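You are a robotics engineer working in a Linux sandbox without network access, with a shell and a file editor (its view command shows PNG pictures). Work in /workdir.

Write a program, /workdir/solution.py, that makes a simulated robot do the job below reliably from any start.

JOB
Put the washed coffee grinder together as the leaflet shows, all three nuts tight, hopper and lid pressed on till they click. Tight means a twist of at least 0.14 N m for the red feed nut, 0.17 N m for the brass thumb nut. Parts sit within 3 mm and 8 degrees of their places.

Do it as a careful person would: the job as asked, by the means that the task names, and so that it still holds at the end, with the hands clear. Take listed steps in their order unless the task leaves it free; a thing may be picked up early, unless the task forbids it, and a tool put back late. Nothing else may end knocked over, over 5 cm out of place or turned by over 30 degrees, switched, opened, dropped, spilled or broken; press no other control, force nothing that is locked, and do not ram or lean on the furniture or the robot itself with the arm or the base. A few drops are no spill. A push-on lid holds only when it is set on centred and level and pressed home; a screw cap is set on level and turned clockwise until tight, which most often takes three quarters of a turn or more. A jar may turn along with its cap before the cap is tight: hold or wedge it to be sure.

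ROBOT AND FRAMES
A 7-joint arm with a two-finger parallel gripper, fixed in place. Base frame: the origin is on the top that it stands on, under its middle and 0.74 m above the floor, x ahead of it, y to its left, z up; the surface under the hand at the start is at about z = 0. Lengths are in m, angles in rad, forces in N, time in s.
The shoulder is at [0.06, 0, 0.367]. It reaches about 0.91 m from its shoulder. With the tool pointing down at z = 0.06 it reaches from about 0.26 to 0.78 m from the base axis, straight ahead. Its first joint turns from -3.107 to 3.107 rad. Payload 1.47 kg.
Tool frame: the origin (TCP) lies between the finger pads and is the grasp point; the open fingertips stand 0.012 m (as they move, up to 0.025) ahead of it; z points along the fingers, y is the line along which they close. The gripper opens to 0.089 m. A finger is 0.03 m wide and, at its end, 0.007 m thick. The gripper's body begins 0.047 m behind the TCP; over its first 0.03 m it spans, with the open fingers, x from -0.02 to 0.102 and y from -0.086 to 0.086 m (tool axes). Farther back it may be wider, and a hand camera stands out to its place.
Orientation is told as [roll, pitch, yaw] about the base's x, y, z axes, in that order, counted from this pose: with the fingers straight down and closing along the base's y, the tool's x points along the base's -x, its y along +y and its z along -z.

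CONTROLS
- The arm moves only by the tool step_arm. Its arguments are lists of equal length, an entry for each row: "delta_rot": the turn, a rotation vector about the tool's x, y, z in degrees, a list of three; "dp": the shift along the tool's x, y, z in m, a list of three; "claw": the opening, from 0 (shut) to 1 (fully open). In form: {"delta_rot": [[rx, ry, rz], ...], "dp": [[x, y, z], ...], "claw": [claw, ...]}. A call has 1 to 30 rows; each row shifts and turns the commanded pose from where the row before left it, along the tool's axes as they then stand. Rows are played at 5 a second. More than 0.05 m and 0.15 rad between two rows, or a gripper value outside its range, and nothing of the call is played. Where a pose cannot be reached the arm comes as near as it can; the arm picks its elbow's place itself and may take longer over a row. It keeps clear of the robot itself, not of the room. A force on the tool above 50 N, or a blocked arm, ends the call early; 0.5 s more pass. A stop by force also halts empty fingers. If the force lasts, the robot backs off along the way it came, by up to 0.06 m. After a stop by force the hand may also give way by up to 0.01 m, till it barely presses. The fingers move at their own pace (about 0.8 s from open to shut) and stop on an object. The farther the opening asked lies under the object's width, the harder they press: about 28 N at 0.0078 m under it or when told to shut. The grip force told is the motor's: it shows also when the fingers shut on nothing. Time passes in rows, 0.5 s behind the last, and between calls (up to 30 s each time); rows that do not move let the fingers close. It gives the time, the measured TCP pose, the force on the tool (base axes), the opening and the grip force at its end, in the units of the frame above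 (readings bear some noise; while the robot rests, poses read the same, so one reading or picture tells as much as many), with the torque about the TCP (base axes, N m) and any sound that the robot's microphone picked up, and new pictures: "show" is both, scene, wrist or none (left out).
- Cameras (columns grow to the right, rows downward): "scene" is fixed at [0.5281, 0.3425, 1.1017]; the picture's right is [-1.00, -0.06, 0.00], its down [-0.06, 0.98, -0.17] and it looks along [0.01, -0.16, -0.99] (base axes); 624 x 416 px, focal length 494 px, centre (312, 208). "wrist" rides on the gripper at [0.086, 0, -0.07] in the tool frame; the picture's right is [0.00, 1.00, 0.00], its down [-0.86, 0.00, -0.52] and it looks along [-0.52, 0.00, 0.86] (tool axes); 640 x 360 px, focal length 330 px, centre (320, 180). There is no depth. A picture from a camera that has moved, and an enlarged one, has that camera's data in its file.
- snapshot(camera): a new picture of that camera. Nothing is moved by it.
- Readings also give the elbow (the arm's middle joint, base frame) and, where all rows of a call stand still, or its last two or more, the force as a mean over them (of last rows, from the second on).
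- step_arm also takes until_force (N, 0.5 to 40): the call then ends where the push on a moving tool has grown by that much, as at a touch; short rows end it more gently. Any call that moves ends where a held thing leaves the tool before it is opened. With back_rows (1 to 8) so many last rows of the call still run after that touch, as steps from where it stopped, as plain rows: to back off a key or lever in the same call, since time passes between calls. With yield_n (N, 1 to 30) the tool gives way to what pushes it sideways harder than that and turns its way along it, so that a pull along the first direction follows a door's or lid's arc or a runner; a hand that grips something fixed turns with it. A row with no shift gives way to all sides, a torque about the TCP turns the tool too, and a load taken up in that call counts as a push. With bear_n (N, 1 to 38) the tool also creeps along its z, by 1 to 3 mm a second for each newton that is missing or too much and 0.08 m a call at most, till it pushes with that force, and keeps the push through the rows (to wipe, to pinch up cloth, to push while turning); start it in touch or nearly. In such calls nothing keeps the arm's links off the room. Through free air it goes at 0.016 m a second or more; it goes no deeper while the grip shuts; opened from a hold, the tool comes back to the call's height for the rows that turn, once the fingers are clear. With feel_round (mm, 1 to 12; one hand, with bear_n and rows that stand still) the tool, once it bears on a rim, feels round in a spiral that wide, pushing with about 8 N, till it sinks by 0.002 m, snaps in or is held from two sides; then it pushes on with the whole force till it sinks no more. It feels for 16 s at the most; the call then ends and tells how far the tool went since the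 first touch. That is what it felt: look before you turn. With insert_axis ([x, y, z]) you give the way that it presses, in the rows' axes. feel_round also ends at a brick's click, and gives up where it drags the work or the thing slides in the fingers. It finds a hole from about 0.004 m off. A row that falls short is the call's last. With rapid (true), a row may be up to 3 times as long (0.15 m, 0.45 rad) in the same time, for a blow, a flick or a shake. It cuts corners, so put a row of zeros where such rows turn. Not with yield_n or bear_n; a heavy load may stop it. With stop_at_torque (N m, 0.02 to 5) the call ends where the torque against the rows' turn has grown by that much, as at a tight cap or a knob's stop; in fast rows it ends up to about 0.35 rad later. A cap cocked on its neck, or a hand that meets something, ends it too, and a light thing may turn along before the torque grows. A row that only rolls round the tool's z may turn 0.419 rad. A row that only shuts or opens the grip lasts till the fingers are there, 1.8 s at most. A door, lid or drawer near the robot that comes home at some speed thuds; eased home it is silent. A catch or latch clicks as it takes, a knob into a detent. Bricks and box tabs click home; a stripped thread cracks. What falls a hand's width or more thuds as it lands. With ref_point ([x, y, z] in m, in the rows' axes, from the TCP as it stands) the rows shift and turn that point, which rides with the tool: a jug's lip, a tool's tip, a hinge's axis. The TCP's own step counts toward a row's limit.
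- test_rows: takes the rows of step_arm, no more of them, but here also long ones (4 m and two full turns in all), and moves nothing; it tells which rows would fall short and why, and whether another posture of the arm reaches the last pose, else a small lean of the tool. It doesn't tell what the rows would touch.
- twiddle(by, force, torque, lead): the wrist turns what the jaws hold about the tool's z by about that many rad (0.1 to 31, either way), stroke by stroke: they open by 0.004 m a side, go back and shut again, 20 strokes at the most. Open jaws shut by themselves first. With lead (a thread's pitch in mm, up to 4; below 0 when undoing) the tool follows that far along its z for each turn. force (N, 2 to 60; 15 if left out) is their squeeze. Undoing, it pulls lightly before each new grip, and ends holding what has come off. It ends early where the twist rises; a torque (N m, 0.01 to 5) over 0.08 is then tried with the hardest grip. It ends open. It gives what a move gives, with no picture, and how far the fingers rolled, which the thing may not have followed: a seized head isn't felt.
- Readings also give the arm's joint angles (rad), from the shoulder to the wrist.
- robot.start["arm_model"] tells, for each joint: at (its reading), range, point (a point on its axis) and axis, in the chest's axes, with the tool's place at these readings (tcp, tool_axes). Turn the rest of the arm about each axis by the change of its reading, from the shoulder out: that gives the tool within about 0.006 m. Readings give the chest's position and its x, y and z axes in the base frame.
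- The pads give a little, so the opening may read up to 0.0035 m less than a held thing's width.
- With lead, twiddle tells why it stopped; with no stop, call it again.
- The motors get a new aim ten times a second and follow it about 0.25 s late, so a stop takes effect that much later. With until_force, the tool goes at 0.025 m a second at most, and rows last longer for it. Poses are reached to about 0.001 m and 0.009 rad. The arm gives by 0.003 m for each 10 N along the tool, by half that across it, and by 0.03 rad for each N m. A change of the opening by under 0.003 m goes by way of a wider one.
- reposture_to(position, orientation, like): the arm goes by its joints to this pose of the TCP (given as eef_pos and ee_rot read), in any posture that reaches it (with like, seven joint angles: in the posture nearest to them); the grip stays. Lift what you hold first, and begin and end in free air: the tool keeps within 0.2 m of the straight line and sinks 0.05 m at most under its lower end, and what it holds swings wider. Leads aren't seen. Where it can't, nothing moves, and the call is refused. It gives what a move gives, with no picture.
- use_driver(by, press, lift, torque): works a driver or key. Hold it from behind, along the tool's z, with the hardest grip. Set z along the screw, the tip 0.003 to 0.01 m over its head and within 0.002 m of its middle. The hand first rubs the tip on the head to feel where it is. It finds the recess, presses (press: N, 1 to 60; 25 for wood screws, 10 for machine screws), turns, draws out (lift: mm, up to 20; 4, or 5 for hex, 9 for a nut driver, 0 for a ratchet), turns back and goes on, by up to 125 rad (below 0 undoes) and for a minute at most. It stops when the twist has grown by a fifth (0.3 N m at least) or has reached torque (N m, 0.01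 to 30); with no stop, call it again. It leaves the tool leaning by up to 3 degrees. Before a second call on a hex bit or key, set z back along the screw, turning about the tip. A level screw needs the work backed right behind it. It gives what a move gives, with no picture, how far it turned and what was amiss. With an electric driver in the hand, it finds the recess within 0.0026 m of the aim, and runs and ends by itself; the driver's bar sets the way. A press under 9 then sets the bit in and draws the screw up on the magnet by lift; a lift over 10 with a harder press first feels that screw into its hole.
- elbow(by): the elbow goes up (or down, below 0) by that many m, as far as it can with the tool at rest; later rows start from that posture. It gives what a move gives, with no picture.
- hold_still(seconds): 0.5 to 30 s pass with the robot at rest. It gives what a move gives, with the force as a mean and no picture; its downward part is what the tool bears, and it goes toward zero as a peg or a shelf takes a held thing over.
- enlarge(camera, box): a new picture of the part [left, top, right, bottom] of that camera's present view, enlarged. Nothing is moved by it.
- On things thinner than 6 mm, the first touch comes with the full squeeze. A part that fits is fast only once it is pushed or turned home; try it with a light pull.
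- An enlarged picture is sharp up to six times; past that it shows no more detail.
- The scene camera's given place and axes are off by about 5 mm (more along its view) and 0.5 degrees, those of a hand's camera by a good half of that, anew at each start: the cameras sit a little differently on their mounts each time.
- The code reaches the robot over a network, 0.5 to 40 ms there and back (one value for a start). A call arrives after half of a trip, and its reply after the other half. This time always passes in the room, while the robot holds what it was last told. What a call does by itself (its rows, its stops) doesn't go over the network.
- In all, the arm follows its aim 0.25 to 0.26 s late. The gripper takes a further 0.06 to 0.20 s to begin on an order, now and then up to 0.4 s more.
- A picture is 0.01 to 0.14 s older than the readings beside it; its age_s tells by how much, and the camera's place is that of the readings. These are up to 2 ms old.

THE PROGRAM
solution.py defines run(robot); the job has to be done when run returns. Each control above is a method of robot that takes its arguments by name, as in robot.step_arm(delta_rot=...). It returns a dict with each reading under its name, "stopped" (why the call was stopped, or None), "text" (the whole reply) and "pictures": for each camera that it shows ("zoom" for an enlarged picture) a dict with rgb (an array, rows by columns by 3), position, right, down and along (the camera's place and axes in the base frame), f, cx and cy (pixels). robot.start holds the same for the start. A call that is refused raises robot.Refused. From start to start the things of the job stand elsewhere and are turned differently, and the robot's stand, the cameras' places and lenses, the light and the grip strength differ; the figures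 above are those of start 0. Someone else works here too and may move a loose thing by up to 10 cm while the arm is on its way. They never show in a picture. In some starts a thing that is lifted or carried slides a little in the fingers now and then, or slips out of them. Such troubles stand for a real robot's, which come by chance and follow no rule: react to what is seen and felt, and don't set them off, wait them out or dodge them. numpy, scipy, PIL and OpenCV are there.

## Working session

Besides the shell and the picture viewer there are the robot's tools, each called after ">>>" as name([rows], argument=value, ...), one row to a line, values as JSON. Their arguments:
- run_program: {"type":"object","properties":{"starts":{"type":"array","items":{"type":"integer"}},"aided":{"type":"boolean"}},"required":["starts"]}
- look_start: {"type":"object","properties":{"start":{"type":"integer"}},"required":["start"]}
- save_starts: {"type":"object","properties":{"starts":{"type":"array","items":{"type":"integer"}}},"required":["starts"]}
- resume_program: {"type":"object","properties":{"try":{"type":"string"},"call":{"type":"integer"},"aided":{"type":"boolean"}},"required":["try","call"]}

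Start 0 reads:
time_s: 0.0
eef_pos: [0.4579, -0.0686, 0.3131]
ee_rot: [0.0, 0.0, 0.001]
force: [0.1, -0.9, -0.1]
wrist_torque: [0.0, -0.02, -0.02]
width: 0.089
gripper_force: 0.1
joint angles: [-1.71, -0.932, 1.206, 2.227, 0.859, 1.433, 2.274]
elbow: [0.14, 0.2169, 0.5547]
chest position: [-0.0001, -0.0, 0.3669]
chest axes: [[1.0, 0.0, 0.0], [0.0, 1.0, 0.0], [0.0, 0.0, 1.0]]
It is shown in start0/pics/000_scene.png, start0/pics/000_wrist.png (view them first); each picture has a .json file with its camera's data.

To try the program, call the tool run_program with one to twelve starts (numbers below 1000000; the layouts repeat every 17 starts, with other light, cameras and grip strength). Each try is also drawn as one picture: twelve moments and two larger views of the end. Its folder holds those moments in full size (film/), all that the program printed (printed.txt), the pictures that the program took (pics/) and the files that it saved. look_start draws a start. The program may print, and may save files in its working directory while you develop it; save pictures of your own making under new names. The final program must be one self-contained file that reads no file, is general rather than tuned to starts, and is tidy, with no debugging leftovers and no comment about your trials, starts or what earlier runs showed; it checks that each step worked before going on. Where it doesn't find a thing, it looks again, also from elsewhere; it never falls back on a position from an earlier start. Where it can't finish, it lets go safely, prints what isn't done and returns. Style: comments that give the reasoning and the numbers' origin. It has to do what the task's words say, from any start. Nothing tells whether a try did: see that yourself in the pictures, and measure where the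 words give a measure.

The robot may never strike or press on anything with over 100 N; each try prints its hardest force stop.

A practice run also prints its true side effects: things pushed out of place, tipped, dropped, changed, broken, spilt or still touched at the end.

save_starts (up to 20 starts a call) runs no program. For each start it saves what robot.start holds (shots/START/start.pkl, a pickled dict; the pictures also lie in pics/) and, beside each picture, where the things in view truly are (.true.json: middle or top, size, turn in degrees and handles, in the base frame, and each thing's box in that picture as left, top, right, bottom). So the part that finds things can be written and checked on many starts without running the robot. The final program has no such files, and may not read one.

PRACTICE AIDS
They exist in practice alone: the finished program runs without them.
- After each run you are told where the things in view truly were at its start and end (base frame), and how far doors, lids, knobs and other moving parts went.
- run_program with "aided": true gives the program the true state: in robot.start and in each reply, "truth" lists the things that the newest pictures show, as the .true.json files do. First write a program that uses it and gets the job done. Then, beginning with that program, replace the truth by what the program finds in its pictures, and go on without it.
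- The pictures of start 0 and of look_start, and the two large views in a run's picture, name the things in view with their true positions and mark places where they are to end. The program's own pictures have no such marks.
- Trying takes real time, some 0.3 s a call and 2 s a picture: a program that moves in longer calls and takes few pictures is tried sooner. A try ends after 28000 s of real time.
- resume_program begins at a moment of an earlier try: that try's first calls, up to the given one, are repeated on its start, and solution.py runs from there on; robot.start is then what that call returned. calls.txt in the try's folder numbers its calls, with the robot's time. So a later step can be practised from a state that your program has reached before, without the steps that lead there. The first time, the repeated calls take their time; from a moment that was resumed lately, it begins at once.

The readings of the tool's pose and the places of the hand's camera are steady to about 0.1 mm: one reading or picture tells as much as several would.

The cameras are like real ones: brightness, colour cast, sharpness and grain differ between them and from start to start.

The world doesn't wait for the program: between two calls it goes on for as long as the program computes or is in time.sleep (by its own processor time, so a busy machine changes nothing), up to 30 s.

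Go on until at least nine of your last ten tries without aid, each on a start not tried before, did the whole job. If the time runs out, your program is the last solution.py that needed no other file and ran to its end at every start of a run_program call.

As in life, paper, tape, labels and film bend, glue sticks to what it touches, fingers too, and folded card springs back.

```bash
cd /workdir; ls -laR . | head -50; cat start0/pics/*.json; nproc; free -g
```

```text
.:
total 16
drwxr-xr-x  4 agent agent 4096 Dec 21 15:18 .
drwxr-xr-x 22 root  root  4096 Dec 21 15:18 ..
drwxr-xr-x  2 agent agent 4096 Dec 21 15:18 pics
drwxr-xr-x  3 agent agent 4096 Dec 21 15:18 start0

./pics:
total 8
drwxr-xr-x 2 agent agent 4096 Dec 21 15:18 .
drwxr-xr-x 4 agent agent 4096 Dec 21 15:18 ..

./start0:
total 12
drwxr-xr-x 3 agent agent 4096 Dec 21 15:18 .
drwxr-xr-x 4 agent agent 4096 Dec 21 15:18 ..
drwxr-xr-x 2 agent agent 4096 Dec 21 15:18 pics

./start0/pics:
total 660
drwxr-xr-x 2 agent agent   4096 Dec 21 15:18 .
drwxr-xr-x 3 agent agent   4096 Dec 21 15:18 ..
-rw-r--r-- 1 agent agent    196 Jan  1  1970 000_scene.json
-rw-r--r-- 1 agent agent 349111 Jan  1  1970 000_scene.png
-rw-r--r-- 1 agent agent    196 Jan  1  1970 000_wrist.json
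-rw-r--r-- 1 agent agent 306687 Jan  1  1970 000_wrist.png
{"position": [0.5281, 0.3425, 1.1017], "right": [-0.998, -0.064, 0.0], "down": [-0.0631, 0.9843, -0.165], "along": [0.0106, -0.1647, -0.9863], "f": 494.2, "cx": 312.0, "cy": 208.0, "age_s": 0.077}{"position": [0.372, -0.0691, 0.3841], "right": [-0.0005, 1.0, -0.0005], "down": [0.8555, 0.0008, 0.5177], "along": [0.5177, -0.0002, -0.8555], "f": 329.9, "cx": 320.0, "cy": 180.0, "age_s": 0.04}2
               total        used        free      shared  buff/cache   available
Mem:               3           0           3           0           0           3
Swap:              0           0           0
```

View /workdir/start0/pics/000_scene.png

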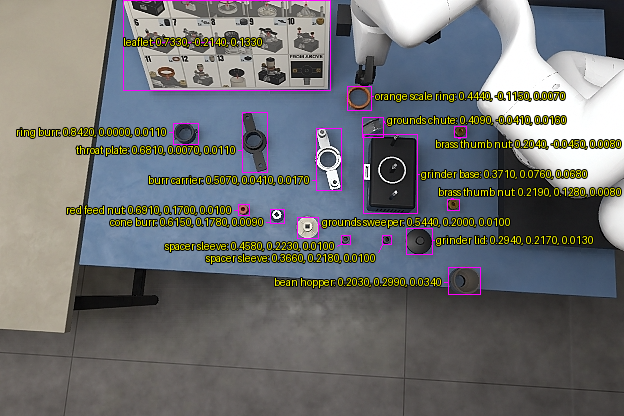

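View /workdir/start0/pics/000_wrist.png

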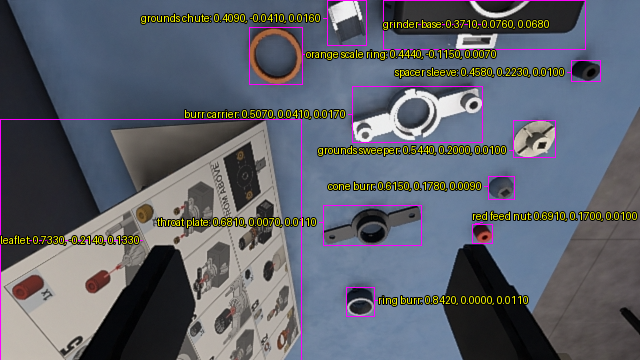

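>>> save_starts(starts=[0,1,2,3,4,5,6,7,8,9,10,11,12,13,14,15,16])

```text
shots/0: start.pkl, pics/000_scene.true.json, pics/000_wrist.true.json
shots/1: start.pkl, pics/000_scene.true.json, pics/000_wrist.true.json
shots/2: start.pkl, pics/000_scene.true.json, pics/000_wrist.true.json
shots/3: start.pkl, pics/000_scene.true.json, pics/000_wrist.true.json
shots/4: start.pkl, pics/000_scene.true.json, pics/000_wrist.true.json
shots/5: start.pkl, pics/000_scene.true.json, pics/000_wrist.true.json
shots/6: start.pkl, pics/000_scene.true.json, pics/000_wrist.true.json
shots/7: start.pkl, pics/000_scene.true.json, pics/000_wrist.true.json
shots/8: start.pkl, pics/000_scene.true.json, pics/000_wrist.true.json
shots/9: start.pkl, pics/000_scene.true.json, pics/000_wrist.true.json
shots/10: start.pkl, pics/000_scene.true.json, pics/000_wrist.true.json
shots/11: start.pkl, pics/000_scene.true.json, pics/000_wrist.true.json
shots/12: start.pkl, pics/000_scene.true.json, pics/000_wrist.true.json
shots/13: start.pkl, pics/000_scene.true.json, pics/000_wrist.true.json
shots/14: start.pkl, pics/000_scene.true.json, pics/000_wrist.true.json
shots/15: start.pkl, pics/000_scene.true.json, pics/000_wrist.true.json
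shots/16: start.pkl, pics/000_scene.true.json, pics/000_wrist.true.json
```

```bash
cd /workdir; ls -R shots | head -30; cat shots/0/pics/*scene*.true.json; python3 -c "
import pickle
d=pickle.load(open('shots/0/start.pkl','rb'))
for k,v in d.items():
    if k!='pictures': print(k, v)
"; python3 -V; pip list 2>/dev/null
```

```text
shots:
0
1
10
11
12
13
14
15
16
2
3
4
5
6
7
8
9

shots/0:
pics
start.pkl

shots/0/pics:
000_scene.json
000_scene.png
000_scene.true.json
000_wrist.json
000_wrist.png
000_wrist.true.json
{"time_s": 0.0, "things": [{"name": "grinder base", "centre": [0.371, 0.076, 0.068], "size": [0.16, 0.113, 0.136], "yaw": 91.0, "tilt": 0, "foot_top_z": [0.0, 0.136], "box": [363, 134, 417, 213]}, {"name": "grounds sweeper", "centre": [0.544, 0.2, 0.01], "size": [0.049, 0.049, 0.02], "yaw": 5.0, "tilt": 0, "foot_top_z": [0.0, 0.02], "box": [297, 217, 318, 238]}, {"name": "cone burr", "centre": [0.615, 0.178, 0.009], "size": [0.031, 0.031, 0.018], "yaw": -43.0, "tilt": 0, "foot_top_z": [0.0, 0.018], "box": [270, 209, 284, 223]}, {"name": "spacer sleeve", "centre": [0.458, 0.223, 0.01], "size": [0.017, 0.017, 0.02], "yaw": -65.0, "tilt": 0, "foot_top_z": [0.0, 0.02], "box": [341, 235, 350, 244]}, {"name": "spacer sleeve", "centre": [0.366, 0.218, 0.01], "size": [0.017, 0.017, 0.02], "yaw": -15.0, "tilt": 0, "foot_top_z": [0.0, 0.02], "box": [382, 235, 391, 244]}, {"name": "burr carrier", "centre": [0.507, 0.041, 0.017], "size": [0.144, 0.057, 0.034], "yaw": 107.0, "tilt": 0, "foot_top_z": [0.0, 0.034], "box": [316, 128, 341, 190]}, {"name": "ring burr", "centre": [0.842, 0.0, 0.011], "size": [0.045, 0.056, 0.022], "yaw": 112.0, "tilt": 0, "foot_top_z": [0.0, 0.022], "box": [173, 123, 198, 144]}, {"name": "throat plate", "centre": [0.681, 0.007, 0.011], "size":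 [0.144, 0.057, 0.022], "yaw": 109.0, "tilt": 0, "foot_top_z": [0.0, 0.022], "box": [242, 112, 267, 172]}, {"name": "orange scale ring", "centre": [0.444, -0.115, 0.007], "size": [0.055, 0.055, 0.013], "yaw": -146.0, "tilt": 0, "foot_top_z": [0.0, 0.013], "box": [347, 86, 371, 110]}, {"name": "grounds chute", "centre": [0.409, -0.041, 0.016], "size": [0.028, 0.038, 0.032], "yaw": 111.0, "tilt": 0, "foot_top_z": [0.0, 0.032], "box": [362, 117, 383, 137]}, {"name": "red feed nut", "centre": [0.691, 0.17, 0.01], "size": [0.021, 0.021, 0.019], "yaw": 111.0, "tilt": 0, "foot_top_z": [0.0, 0.019], "box": [238, 204, 249, 215]}, {"name": "brass thumb nut", "centre": [0.219, 0.128, 0.008], "size": [0.024, 0.024, 0.016], "yaw": -148.0, "tilt": 0, "foot_top_z": [0.0, 0.016], "box": [447, 199, 459, 210]}, {"name": "brass thumb nut", "centre": [0.204, -0.045, 0.008], "size": [0.024, 0.024, 0.016], "yaw": 1.0, "tilt": 0, "foot_top_z": [0.0, 0.016], "box": [454, 126, 466, 137]}, {"name": "bean hopper", "centre": [0.203, 0.299, 0.034], "size": [0.055, 0.055, 0.068], "yaw": -81.0, "tilt": 0, "foot_top_z": [0.0, 0.068], "box": [448, 267, 480, 294]}, {"name": "grinder lid", "centre": [0.294, 0.217, 0.013], "size": [0.058, 0.058, 0.026], "yaw": -6.0, "tilt": 0, "foot_top_z": [0.0, 0.026], "box": [406, 228, 432, 254]}, {"name": "leaflet", "centre": [0.733, -0.214, 0.133], "size": [0.42, 0.193, 0.265], "yaw": -176.0, "tilt": 0, "foot_top_z": [0.0, 0.265], "box": [123, 0, 330, 90]}]}stopped None
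text time_s: 0.0
eef_pos: [0.4579, -0.0686, 0.3131]
ee_rot: [0.0, 0.0, 0.001]
force: [0.1, -0.9, -0.1]
wrist_torque: [0.0, -0.02, -0.02]
width: 0.089
gripper_force: 0.1
joint angles: [-1.71, -0.932, 1.206, 2.227, 0.859, 1.433, 2.274]
elbow: [0.14, 0.2169, 0.5547]
chest position: [-0.0001, -0.0, 0.3669]
chest axes: [[1.0, 0.0, 0.0], [0.0, 1.0, 0.0], [0.0, 0.0, 1.0]]
time_s 0.0
eef_pos [0.4579, -0.0686, 0.3131]
ee_rot [0.0, 0.0, 0.001]
force [0.1, -0.9, -0.1]
wrist_torque [0.0, -0.02, -0.02]
width 0.089
gripper_force 0.1
joint angles [-1.71, -0.932, 1.206, 2.227, 0.859, 1.433, 2.274]
elbow [0.14, 0.2169, 0.5547]
chest position [-0.0001, -0.0, 0.3669]
chest axes [[1.0, 0.0, 0.0], [0.0, 1.0, 0.0], [0.0, 0.0, 1.0]]
arm_model {'at': [-1.70955, -0.93148, 1.20655, 2.22739, 0.85888, 1.43239, 2.27486], 'range': [[-3.05433, 3.05433], [-2.02458, 2.05949], [-3.05433, 3.05433], [-0.05236, 3.15905], [-3.05433, 3.05433], [-1.65806, 3.10669], [-3.05433, 3.05433]], 'point': [[0.06, 0.0, 0.0], [0.06, 0.0, 0.0], [0.0925, 0.2329, 0.1749], [0.1396, 0.215, 0.1899], [0.4086, -0.0106, 0.1928], [0.4086, -0.0106, 0.1928], [0.4579, -0.0685, 0.0959]], 'axis': [[0.0, 0.0, 1.0], [0.9904, -0.1384, 0.0], [0.111, 0.7947, 0.5967], [0.43, 0.5029, -0.7498], [0.6419, -0.7543, -0.1378], [0.7616, 0.6481, 0.0001], [0.0002, 0.0, -1.0]], 'slides': [False, False, False, False, False, False, False], 'tcp': [0.4579, -0.0685, -0.0539], 'tool_axes': [[-1.0, -0.001, -0.0002], [-0.001, 1.0, 0.0], [0.0002, 0.0, -1.0]]}
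Python 3.13.15
```

```bash
cd /workdir; python3 -c "
import numpy, scipy, cv2, PIL; print(numpy.__version__, scipy.__version__, cv2.__version__, PIL.__version__)
import json,glob
import numpy as np
from PIL import Image
for s in range(17):
    t=json.load(open(f'shots/{s}/pics/000_scene.true.json'))['things']
    c=json.load(open(f'shots/{s}/pics/000_scene.json'))
    print(s,c['position'],c['along'],c['f'], len(t))
    print('   ', '; '.join('%s %s y%d'%(x['name'].split()[-1],x['centre'][:2],x['yaw']) for x in t))
ims=[Image.open(f'shots/{s}/pics/000_scene.png') for s in range(17)]
for k in range(3):
  W=Image.new('RGB',(624*3,416*2))
  for i,im in enumerate(ims[k*6:k*6+6]): W.paste(im,((i%3)*624,(i//3)*416))
  W.save(f'/tmp/m{k}.png')
"; python3 -c "import matplotlib" ; python3 -c "import mujoco"; python3 -c "import torch"; which gcc g++
```

```text
2.3.5 1.16.1 4.12.0 12.3.0
0 [0.5281, 0.3425, 1.1017] [0.0106, -0.1647, -0.9863] 494.2 16
    base [0.371, 0.076] y91; sweeper [0.544, 0.2] y5; burr [0.615, 0.178] y-43; sleeve [0.458, 0.223] y-65; sleeve [0.366, 0.218] y-15; carrier [0.507, 0.041] y107; burr [0.842, 0.0] y112; plate [0.681, 0.007] y109; ring [0.444, -0.115] y-146; chute [0.409, -0.041] y111; nut [0.691, 0.17] y111; nut [0.219, 0.128] y-148; nut [0.204, -0.045] y1; hopper [0.203, 0.299] y-81; lid [0.294, 0.217] y-6; leaflet [0.733, -0.214] y-176
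1 [0.6892, -0.1776, 1.1446] [-0.134, -0.052, -0.9896] 502.8 13
    base [0.408, -0.287] y-140; sweeper [0.275, -0.402] y87; burr [0.542, -0.234] y-140; sleeve [0.498, -0.2] y-111; sleeve [0.198, -0.226] y-80; carrier [0.568, -0.367] y-105; burr [0.683, -0.473] y11; plate [0.524, -0.51] y136; ring [0.271, -0.252] y174; nut [0.613, -0.264] y-42; nut [0.479, -0.084] y79; hopper [0.353, -0.182] y48; lid [0.394, -0.053] y-2
2 [1.0395, -0.4065, 1.0408] [-0.4755, 0.1549, -0.866] 491.7 16
    base [0.338, -0.27] y42; sweeper [0.538, -0.063] y-21; burr [0.504, -0.163] y-174; sleeve [0.603, -0.085] y101; sleeve [0.65, -0.16] y-117; carrier [0.606, -0.264] y-37; burr [0.676, -0.408] y12; plate [0.776, -0.311] y-45; ring [0.367, -0.008] y-167; chute [0.303, 0.055] y18; nut [0.664, -0.221] y144; nut [0.382, -0.1] y-63; nut [0.42, 0.108] y-116; hopper [0.5, 0.036] y40; lid [0.192, 0.17] y-117; leaflet [0.499, -0.572] y118
3 [0.5265, 0.5117, 1.1439] [-0.0432, -0.2187, -0.9748] 544.0 16
    base [0.421, 0.311] y60; sweeper [0.642, 0.339] y-3; burr [0.522, 0.168] y-171; sleeve [0.549, 0.275] y117; sleeve [0.136, 0.278] y-174; carrier [0.696, 0.173] y122; burr [0.863, 0.14] y169; plate [0.432, 0.121] y65; ring [0.238, 0.26] y-3; chute [0.279, 0.154] y149; nut [0.775, 0.334] y-50; nut [0.207, 0.336] y-68; nut [0.287, 0.07] y159; hopper [-0.008, 0.329] y-165; lid [0.096, 0.353] y-167; leaflet [0.671, -0.122] y170
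4 [0.7385, 0.2392, 1.1155] [-0.2788, -0.2784, -0.9191] 571.5 16
    base [0.339, -0.092] y104; sweeper [0.396, -0.247] y108; burr [0.577, -0.086] y33; sleeve [0.365, 0.077] y135; sleeve [0.179, -0.041] y-81; carrier [0.57, -0.228] y129; burr [0.469, -0.329] y149; plate [0.638, -0.385] y24; ring [0.532, 0.025] y41; chute [0.249, 0.198] y-27; nut [0.662, -0.224] y175; nut [0.157, 0.286] y-55; nut [0.332, 0.197] y-137; hopper [0.417, 0.152] y-173; lid [0.292, 0.134] y80; leaflet [0.383, -0.501] y132
5 [0.9024, -0.0896, 1.1413] [-0.3491, -0.101, -0.9316] 571.5 15
    base [0.403, -0.266] y137; sweeper [0.716, -0.311] y154; burr [0.487, -0.201] y85; sleeve [0.459, 0.056] y-123; sleeve [0.511, -0.248] y105; carrier [0.62, -0.2] y157; burr [0.673, -0.461] y169; plate [0.58, -0.374] y-59; ring [0.357, -0.012] y-11; chute [0.276, -0.169] y-138; nut [0.804, -0.324] y-39; nut [0.442, -0.115] y-54; nut [0.187, 0.159] y-65; hopper [0.572, -0.051] y44; lid [0.284, 0.144] y11
6 [0.6401, -0.5187, 1.4625] [-0.2657, 0.0698, -0.9615] 571.5 14
    base [0.147, -0.396] y88; sweeper [0.343, -0.48] y78; burr [0.067, -0.519] y143; sleeve [0.242, -0.487] y36; carrier [0.243, -0.743] y99; burr [0.284, -0.603] y66; plate [0.142, -0.76] y-105; ring [0.025, -0.367] y-158; chute [0.35, -0.357] y-107; nut [0.343, -0.746] y14; nut [0.373, -0.248] y-124; nut [0.258, 0.052] y159; hopper [0.33, -0.031] y42; lid [0.18, -0.228] y-51
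7 [0.6906, -0.2227, 1.0985] [-0.2869, -0.1473, -0.9466] 569.4 14
    base [0.348, -0.339] y134; sweeper [0.387, -0.222] y-1; burr [0.601, -0.542] y-149; sleeve [0.24, -0.151] y112; carrier [0.589, -0.376] y-59; burr [0.582, -0.626] y-24; plate [0.466, -0.511] y130; ring [0.465, -0.171] y14; chute [0.084, -0.22] y114; nut [0.454, -0.262] y-89; nut [0.394, -0.131] y79; nut [0.324, -0.102] y-142; hopper [0.258, -0.461] y-153; lid [0.192, -0.277] y157
8 [0.6504, 0.2387, 1.1607] [-0.0815, -0.2843, -0.9553] 411.2 15
    base [0.399, -0.184] y103; sweeper [0.744, -0.197] y-47; burr [0.519, -0.4] y155; sleeve [0.304, 0.184] y-50; sleeve [0.245, -0.053] y-43; carrier [0.625, -0.132] y-150; burr [0.812, -0.271] y178; plate [0.574, -0.321] y-42; ring [0.352, 0.082] y29; chute [0.335, -0.006] y-105; nut [0.673, -0.224] y-165; nut [0.17, 0.281] y-37; nut [0.548, -0.048] y177; hopper [0.262, 0.148] y38; lid [0.463, 0.004] y178
9 [0.8332, 0.2354, 1.4709] [-0.2217, -0.2136, -0.9514] 571.5 15
    base [0.361, -0.127] y-71; sweeper [0.743, -0.179] y-76; burr [0.601, -0.38] y44; sleeve [0.574, -0.024] y91; sleeve [0.311, 0.237] y179; carrier [0.56, -0.111] y-55; burr [0.76, -0.33] y-5; plate [0.491, -0.258] y-122; ring [0.233, 0.11] y116; chute [0.279, 0.197] y-133; nut [0.711, -0.094] y13; nut [0.302, 0.31] y63; nut [0.408, 0.187] y-72; hopper [0.452, 0.003] y-127; lid [0.372, 0.089] y110
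10 [0.6732, -0.1942, 1.1029] [-0.1392, -0.0019, -0.9903] 400.9 15
    base [0.333, -0.26] y-115; sweeper [0.677, -0.317] y-155; burr [0.641, -0.238] y-10; sleeve [0.207, -0.202] y-14; sleeve [0.57, -0.164] y137; carrier [0.552, -0.333] y126; burr [0.723, -0.504] y-65; plate [0.475, -0.399] y123; ring [0.439, -0.101] y-154; chute [0.264, 0.052] y49; nut [0.563, -0.567] y-93; nut [0.206, -0.127] y-104; nut [0.272, -0.121] y131; hopper [0.306, -0.009] y28; lid [0.231, 0.13] y-59
11 [0.7618, -0.0623, 1.1686] [-0.152, -0.1386, -0.9786] 523.8 15
    base [0.431, -0.307] y151; sweeper [0.813, -0.355] y101; burr [0.487, -0.178] y-141; sleeve [0.431, 0.035] y21; sleeve [0.36, -0.165] y-71; carrier [0.697, -0.463] y102; burr [0.725, -0.271] y-67; plate [0.597, -0.209] y56; ring [0.263, -0.193] y5; chute [0.182, -0.084] y84; nut [0.524, -0.437] y-160; nut [0.439, -0.053] y111; nut [0.311, 0.15] y-24; hopper [0.363, -0.029] y29; lid [0.326, 0.056] y28
12 [0.2781, 0.6525, 0.8507] [0.2331, -0.6602, -0.714] 494.4 15
    base [0.375, -0.121] y-48; sweeper [0.268, -0.224] y68; burr [0.666, -0.356] y-37; sleeve [0.439, -0.01] y106; sleeve [0.413, 0.035] y153; carrier [0.593, -0.178] y-10; burr [0.716, -0.255] y-166; plate [0.521, -0.311] y117; ring [0.171, -0.078] y-157; chute [0.363, 0.101] y-15; nut [0.5, -0.115] y-63; nut [0.312, 0.132] y47; nut [0.285, -0.038] y-45; hopper [0.313, 0.034] y167; lid [0.169, 0.167] y157
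13 [0.6242, -0.0319, 1.1164] [-0.1577, -0.2095, -0.965] 505.1 15
    base [0.45, -0.169] y-28; sweeper [0.443, -0.34] y26; burr [0.592, -0.102] y132; sleeve [0.338, -0.081] y13; sleeve [0.317, 0.126] y-177; carrier [0.682, -0.325] y-18; burr [0.734, -0.482] y140; plate [0.568, -0.452] y-23; ring [0.328, 0.02] y144; chute [0.328, -0.343] y-163; nut [0.834, -0.297] y-96; nut [0.209, -0.271] y-69; nut [0.546, -0.078] y-177; hopper [0.208, 0.123] y-148; lid [0.45, 0.028] y-40
14 [0.756, 0.0931, 1.1473] [-0.2318, -0.2176, -0.9481] 528.7 15
    base [0.396, -0.308] y33; sweeper [0.602, -0.5] y14; burr [0.532, -0.128] y-39; sleeve [0.577, -0.115] y-137; sleeve [0.469, 0.002] y174; carrier [0.657, -0.34] y-175; burr [0.451, -0.445] y-52; plate [0.566, -0.203] y44; ring [0.321, -0.129] y134; chute [0.258, -0.231] y30; nut [0.754, -0.4] y78; nut [0.337, -0.022] y77; nut [0.418, -0.071] y50; hopper [0.19, 0.127] y-7; lid [0.264, 0.075] y-130
15 [0.8107, 0.0391, 1.1024] [-0.2425, -0.2398, -0.94] 531.2 15
    base [0.452, -0.236] y33; sweeper [0.361, -0.036] y-34; burr [0.663, -0.444] y66; sleeve [0.26, -0.292] y-167; sleeve [0.471, -0.089] y166; carrier [0.644, -0.265] y23; burr [0.629, -0.521] y164; plate [0.55, -0.43] y54; ring [0.32, -0.141] y7; chute [0.429, 0.014] y-49; nut [0.556, -0.15] y158; nut [0.263, -0.051] y-32; nut [0.334, 0.111] y-8; hopper [0.5, -0.009] y-39; lid [0.212, 0.004] y-173
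16 [0.9541, 0.5555, 0.9911] [-0.3343, -0.363, -0.8698] 522.6 15
    base [0.501, 0.122] y-177; sweeper [0.618, 0.303] y11; burr [0.594, 0.233] y106; sleeve [0.756, 0.265] y77; sleeve [0.613, 0.053] y-118; carrier [0.716, 0.183] y-168; burr [0.859, 0.185] y-126; plate [0.749, 0.081] y-167; ring [0.457, -0.039] y175; chute [0.342, 0.19] y79; nut [0.622, -0.048] y153; nut [0.408, 0.227] y151; nut [0.387, 0.312] y44; hopper [0.34, 0.116] y-157; lid [0.198, 0.091] y-173Traceback (most recent call last):
  File "<string>", line 1, in <module>
    import matplotlib
ModuleNotFoundError: No module named 'matplotlib'
Traceback (most recent call last):
  File "<string>", line 1, in <module>
    import torch
ModuleNotFoundError: No module named 'torch'
which: no gcc in (/usr/local/sbin:/usr/local/bin:/usr/sbin:/usr/bin:/sbin:/bin)
which: no g++ in (/usr/local/sbin:/usr/local/bin:/usr/sbin:/usr/bin:/sbin:/bin)
```

View /tmp/m0.png

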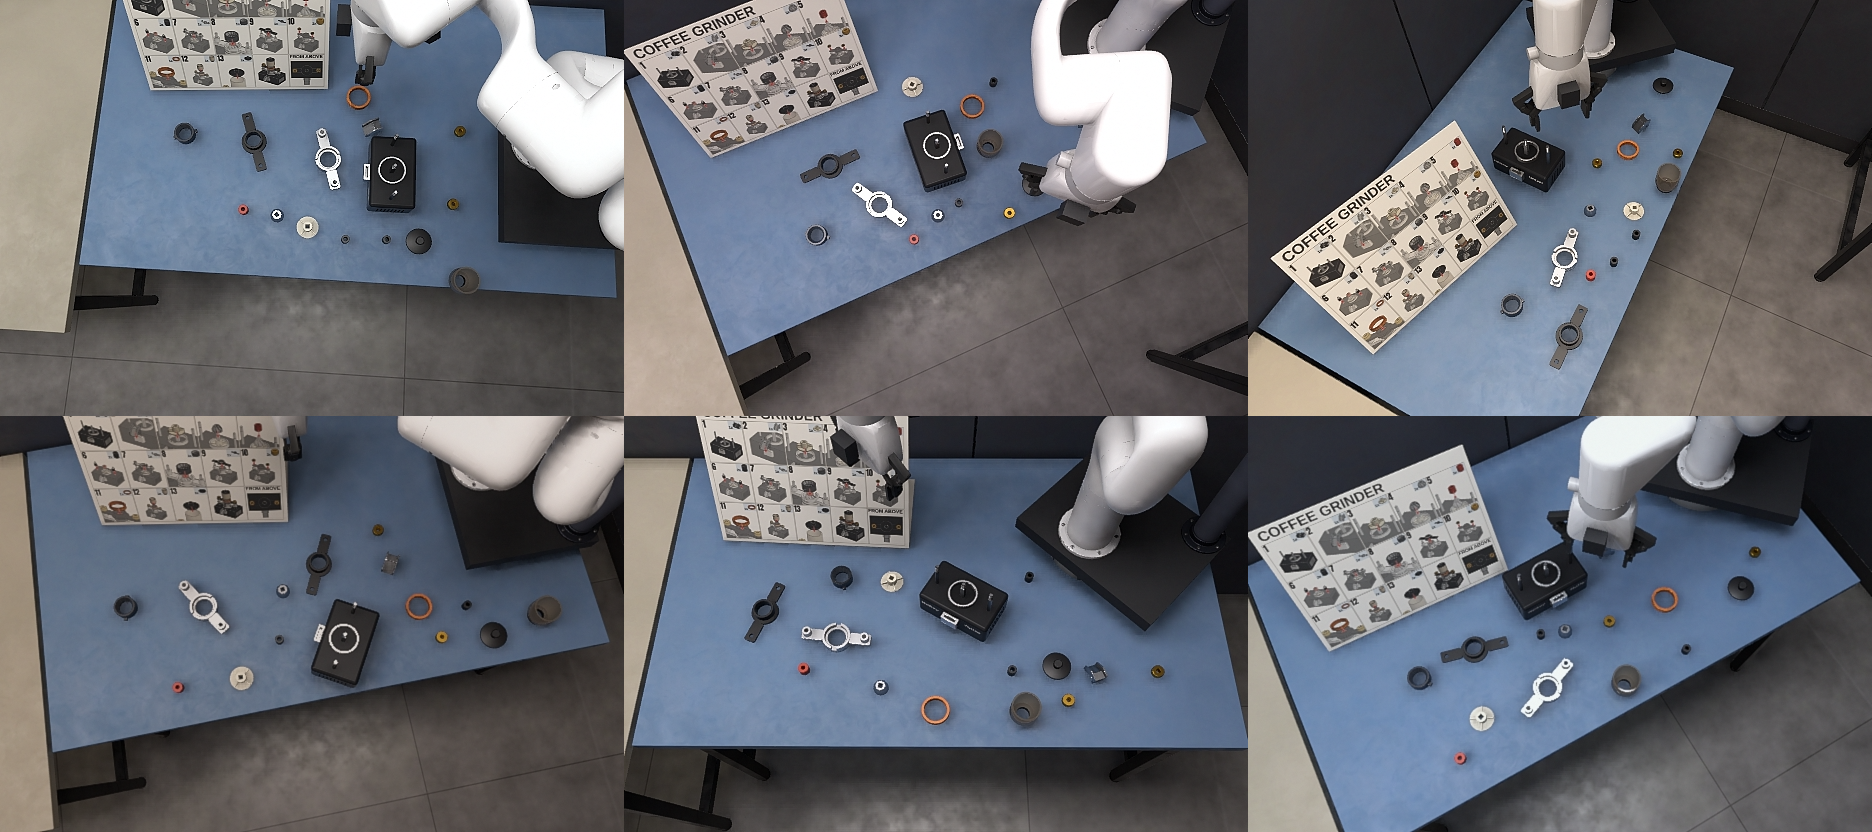

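View /tmp/m1.png

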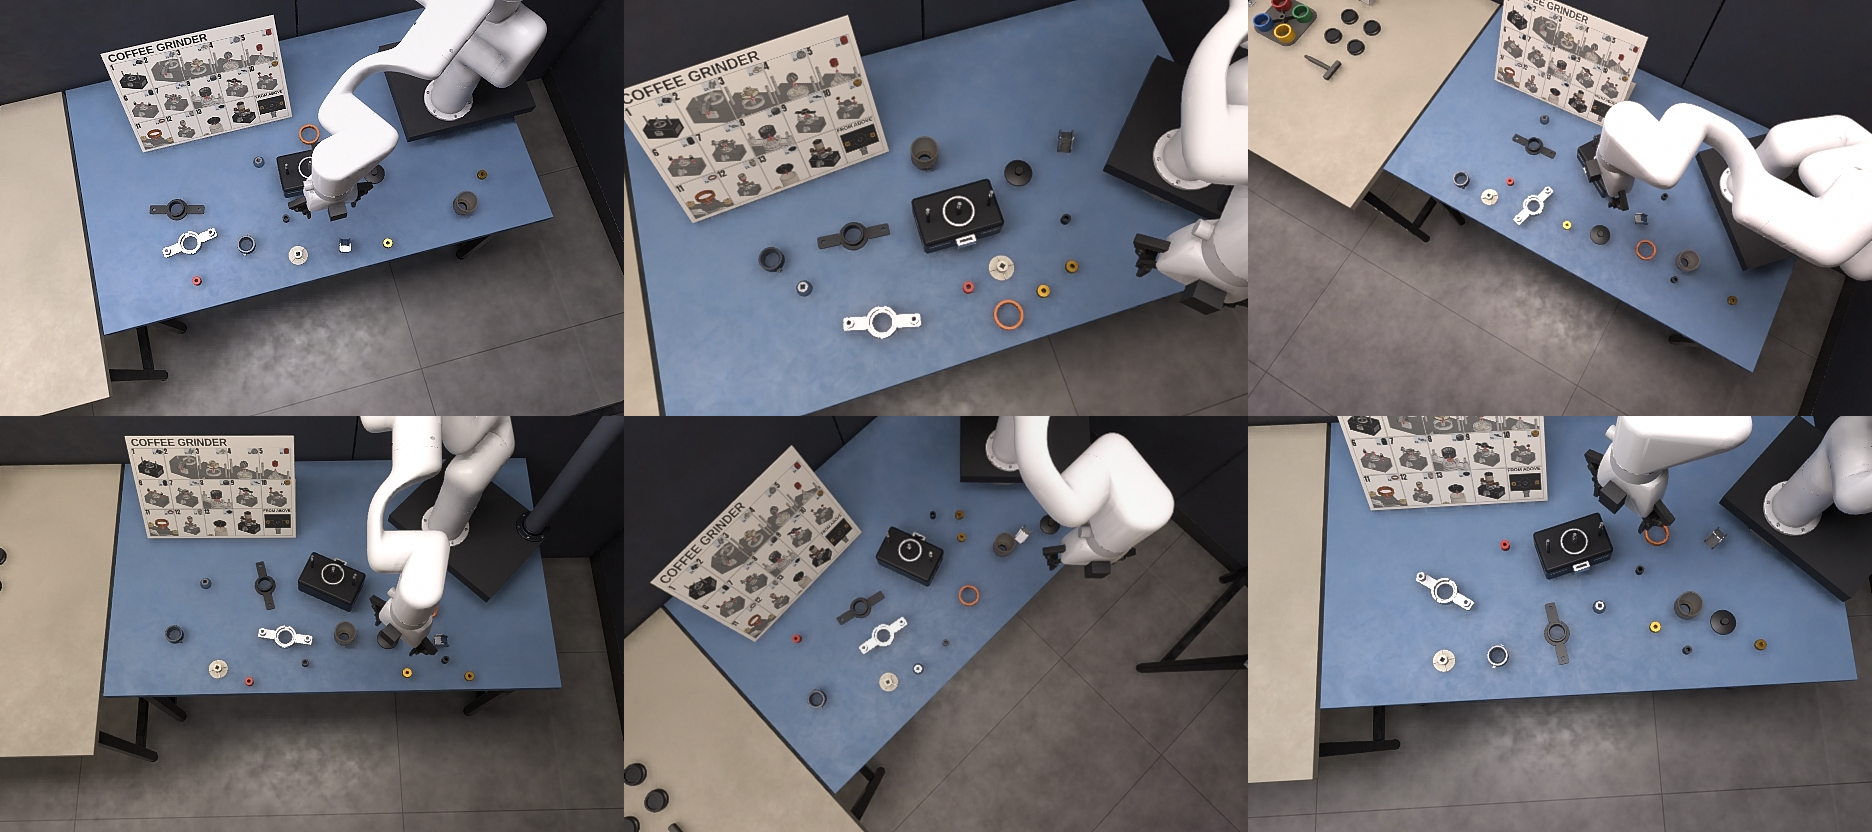

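View /tmp/m2.png

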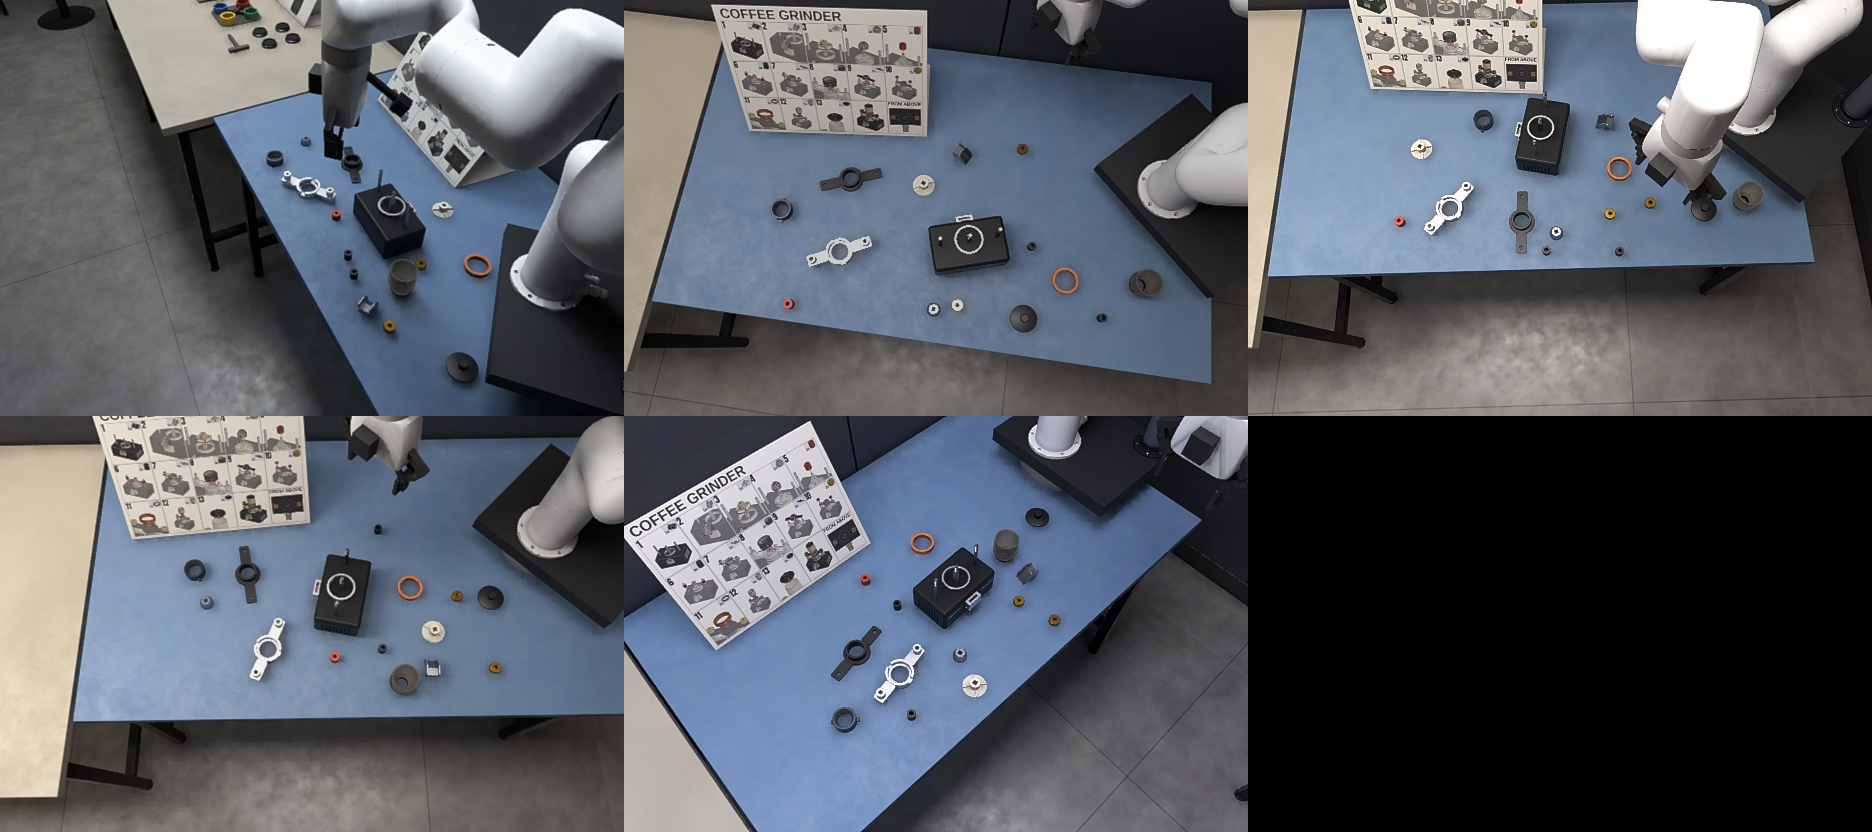

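```bash
cd /workdir; cat > solution.py <<'EOF'
import numpy as np
from PIL import Image
def run(robot):
    t=robot.start['truth']
    print(type(t)); print(t)
    th = t if isinstance(t,list) else t.get('things', t)
    for i,b in enumerate([[120,15,210,75],[205,15,295,75],[125,60,215,120],[205,60,295,120],[135,80,225,140],[215,80,305,140]]):
        r=robot.enlarge(camera='scene',box=b)
        p=r['pictures']['zoom']
        print(p['rgb'].shape,{k:v for k,v in p.items() if k!='rgb'})
    print(r['text'])
    print([k for k in r])
    print([k for k in dir(robot) if not k.startswith('_')])
EOF
```

```text
(no output)
```

>>> run_program(starts=[9], aided=true)

```text
start 9: the program ran to its end; ended at 0 s after 6 calls; force stops 0; side effects: none; picture: runs/002_start9/film.png
truly, at the start (base frame, m): grinder base middle [0.361, -0.127, 0.068], turned -71.0 degrees; grounds sweeper middle [0.743, -0.179, 0.01], turned -76.0 degrees; cone burr middle [0.601, -0.38, 0.009], turned 44.0 degrees; spacer sleeve middle [0.574, -0.024, 0.01], turned 91.0 degrees; spacer sleeve middle [0.311, 0.237, 0.01], turned 179.0 degrees; burr carrier middle [0.56, -0.111, 0.017], turned -55.0 degrees; ring burr middle [0.76, -0.33, 0.011], turned -5.0 degrees; throat plate middle [0.491, -0.258, 0.011], turned -122.0 degrees; orange scale ring middle [0.233, 0.11, 0.007], turned 116.0 degrees; grounds chute middle [0.279, 0.197, 0.016], turned -133.0 degrees; red feed nut middle [0.711, -0.094, 0.01], turned 13.0 degrees; brass thumb nut middle [0.302, 0.31, 0.008], turned 63.0 degrees; brass thumb nut middle [0.408, 0.187, 0.008], turned -72.0 degrees; bean hopper middle [0.452, 0.003, 0.034], turned -127.0 degrees; grinder lid middle [0.372, 0.089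, 0.013], turned 110.0 degrees
truly, at the end (base frame, m): grinder base middle [0.361, -0.127, 0.068], turned -71.0 degrees; grounds sweeper middle [0.743, -0.179, 0.01], turned -76.0 degrees; cone burr middle [0.601, -0.38, 0.009], turned 44.0 degrees; spacer sleeve middle [0.574, -0.024, 0.01], turned 91.0 degrees; spacer sleeve middle [0.311, 0.237, 0.01], turned 179.0 degrees; burr carrier middle [0.56, -0.111, 0.017], turned -55.0 degrees; ring burr middle [0.76, -0.33, 0.011], turned -5.0 degrees; throat plate middle [0.491, -0.258, 0.011], turned -122.0 degrees; orange scale ring middle [0.233, 0.11, 0.007], turned 116.0 degrees; grounds chute middle [0.279, 0.197, 0.016], turned -133.0 degrees; red feed nut middle [0.711, -0.094, 0.01], turned 13.0 degrees; brass thumb nut middle [0.302, 0.31, 0.008], turned 63.0 degrees; brass thumb nut middle [0.408, 0.187, 0.008], turned -72.0 degrees; bean hopper middle [0.452, 0.003, 0.034], turned -127.0 degrees; grinder lid middle [0.372, 0.089, 0.013], turned 110.0 degrees
chute', 'centre': [0.279, 0.197, 0.016], 'size': [0.028, 0.038, 0.032], 'yaw': -133.0, 'tilt': 0, 'foot_top_z': [0.0, 0.032]}, {'name': 'red feed nut', 'centre': [0.711, -0.094, 0.01], 'size': [0.021, 0.021, 0.019], 'yaw': 13.0, 'tilt': 0, 'foot_top_z': [0.0, 0.019]}, {'name': 'brass thumb nut', 'centre': [0.302, 0.31, 0.008], 'size': [0.024, 0.024, 0.016], 'yaw': 63.0, 'tilt': 0, 'foot_top_z': [0.0, 0.016]}, {'name': 'brass thumb nut', 'centre': [0.408, 0.187, 0.008], 'size': [0.024, 0.024, 0.016], 'yaw': -72.0, 'tilt': 0, 'foot_top_z': [0.0, 0.016]}, {'name': 'bean hopper', 'centre': [0.452, 0.003, 0.034], 'size': [0.055, 0.055, 0.068], 'yaw': -127.0, 'tilt': 0, 'foot_top_z': [0.0, 0.068]}, {'name': 'grinder lid', 'centre': [0.372, 0.089, 0.013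], 'size': [0.058, 0.058, 0.026], 'yaw': 110.0, 'tilt': 0, 'foot_top_z': [0.0, 0.026]}]
(416, 624, 3) {'position': array([0.8332, 0.2354, 1.4709]), 'right': array([-0.6938,  0.7202,  0.    ]), 'down': array([ 0.6852,  0.6601, -0.3079]), 'along': array([-0.2217, -0.2136, -0.9514]), 'f': 3962.2, 'cx': 1331.2, 'cy': 1338.1, 'age_s': 0.047}
(416, 624, 3) {'position': array([0.8332, 0.2354, 1.4709]), 'right': array([-0.6938,  0.7202,  0.    ]), 'down': array([ 0.6852,  0.6601, -0.3079]), 'along': array([-0.2217, -0.2136, -0.9514]), 'f': 3962.2, 'cx': 741.9, 'cy': 1338.1, 'age_s': 0.034}
(416, 624, 3) {'position': array([0.8332, 0.2354, 1.4709]), 'right': array([-0.6938,  0.7202,  0.    ]), 'down': array([ 0.6852,  0.6601, -0.3079]), 'along': array([-0.2217, -0.2136, -0.9514]), 'f': 3962.2, 'cx': 1296.5, 'cy': 1026.1, 'age_s': 0.02}
(416, 624, 3) {'position': array([0.8332, 0.2354, 1.4709]), 'right': array([-0.6938,  0.7202,  0.    ]), 'down': array([ 0.6852,  0.6601, -0.3079]), 'along': array([-0.2217, -0.2136, -0.9514]), 'f': 3962.2, 'cx': 741.9, 'cy': 1026.1, 'age_s': 0.04}
(416, 624, 3) {'position': array([0.8332, 0.2354, 1.4709]), 'right': array([-0.6938,  0.7202,  0.    ]), 'down': array([ 0.6852,  0.6601, -0.3079]), 'along': array([-0.2217, -0.2136, -0.9514]), 'f': 3962.2, 'cx': 1227.2, 'cy': 887.5, 'age_s': 0.017}
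(416, 624, 3) {'position': array([0.8332, 0.2354, 1.4709]), 'right': array([-0.6938,  0.7202,  0.    ]), 'down': array([ 0.6852,  0.6601, -0.3079]), 'along': array([-0.2217, -0.2136, -0.9514]), 'f': 3962.2, 'cx': 672.5, 'cy': 887.5, 'age_s': 0.047}
6.93 times; it has an f, cx and cy of its own
['stopped', 'text', '6.93 times; it has an f, cx and cy of its own', 'truth', 'pictures']
['Refused', 'start']
```

```bash
cd /workdir; ls -R runs/002_start9; cat > /workdir/mont.py <<'EOF'
import sys
from PIL import Image, ImageDraw
def mont(files,out,cols=3,scale=1.0,label=True):
    ims=[Image.open(f).convert('RGB') for f in files]
    ims=[im.resize((int(im.width*scale),int(im.height*scale)),Image.LANCZOS) if scale!=1 else im for im in ims]
    w=max(i.width for i in ims);h=max(i.height for i in ims)
    rows=(len(ims)+cols-1)//cols
    W=Image.new('RGB',(w*cols,h*rows))
    d=ImageDraw.Draw(W)
    for i,im in enumerate(ims):
        W.paste(im,((i%cols)*w,(i//cols)*h))
        if label: d.text(((i%cols)*w+3,(i//cols)*h+3),files[i].split('/')[-1],fill=(255,255,0))
    W.save(out)
if __name__=='__main__':
    mont(sys.argv[4:],sys.argv[1],int(sys.argv[2]),float(sys.argv[3]))
EOF
python3 mont.py /tmp/a.png 2 1.3 runs/002_start9/pics/*zoom*.png
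```

```text
runs/002_start9:
calls.txt
film
film.png
pics
printed.txt
solution.py

runs/002_start9/film:
00_0s.png
01_0s.png
02_0s.png
03_0s.png
04_0s.png
05_0s.png
06_0s.png
07_0s.png
08_0s.png
09_0s.png
10_0s.png
11_0s.png

runs/002_start9/pics:
000_scene.json
000_scene.png
000_wrist.json
000_wrist.png
001_zoom.json
001_zoom.png
002_zoom.json
002_zoom.png
003_zoom.json
003_zoom.png
004_zoom.json
004_zoom.png
005_zoom.json
005_zoom.png
006_zoom.json
006_zoom.png
```

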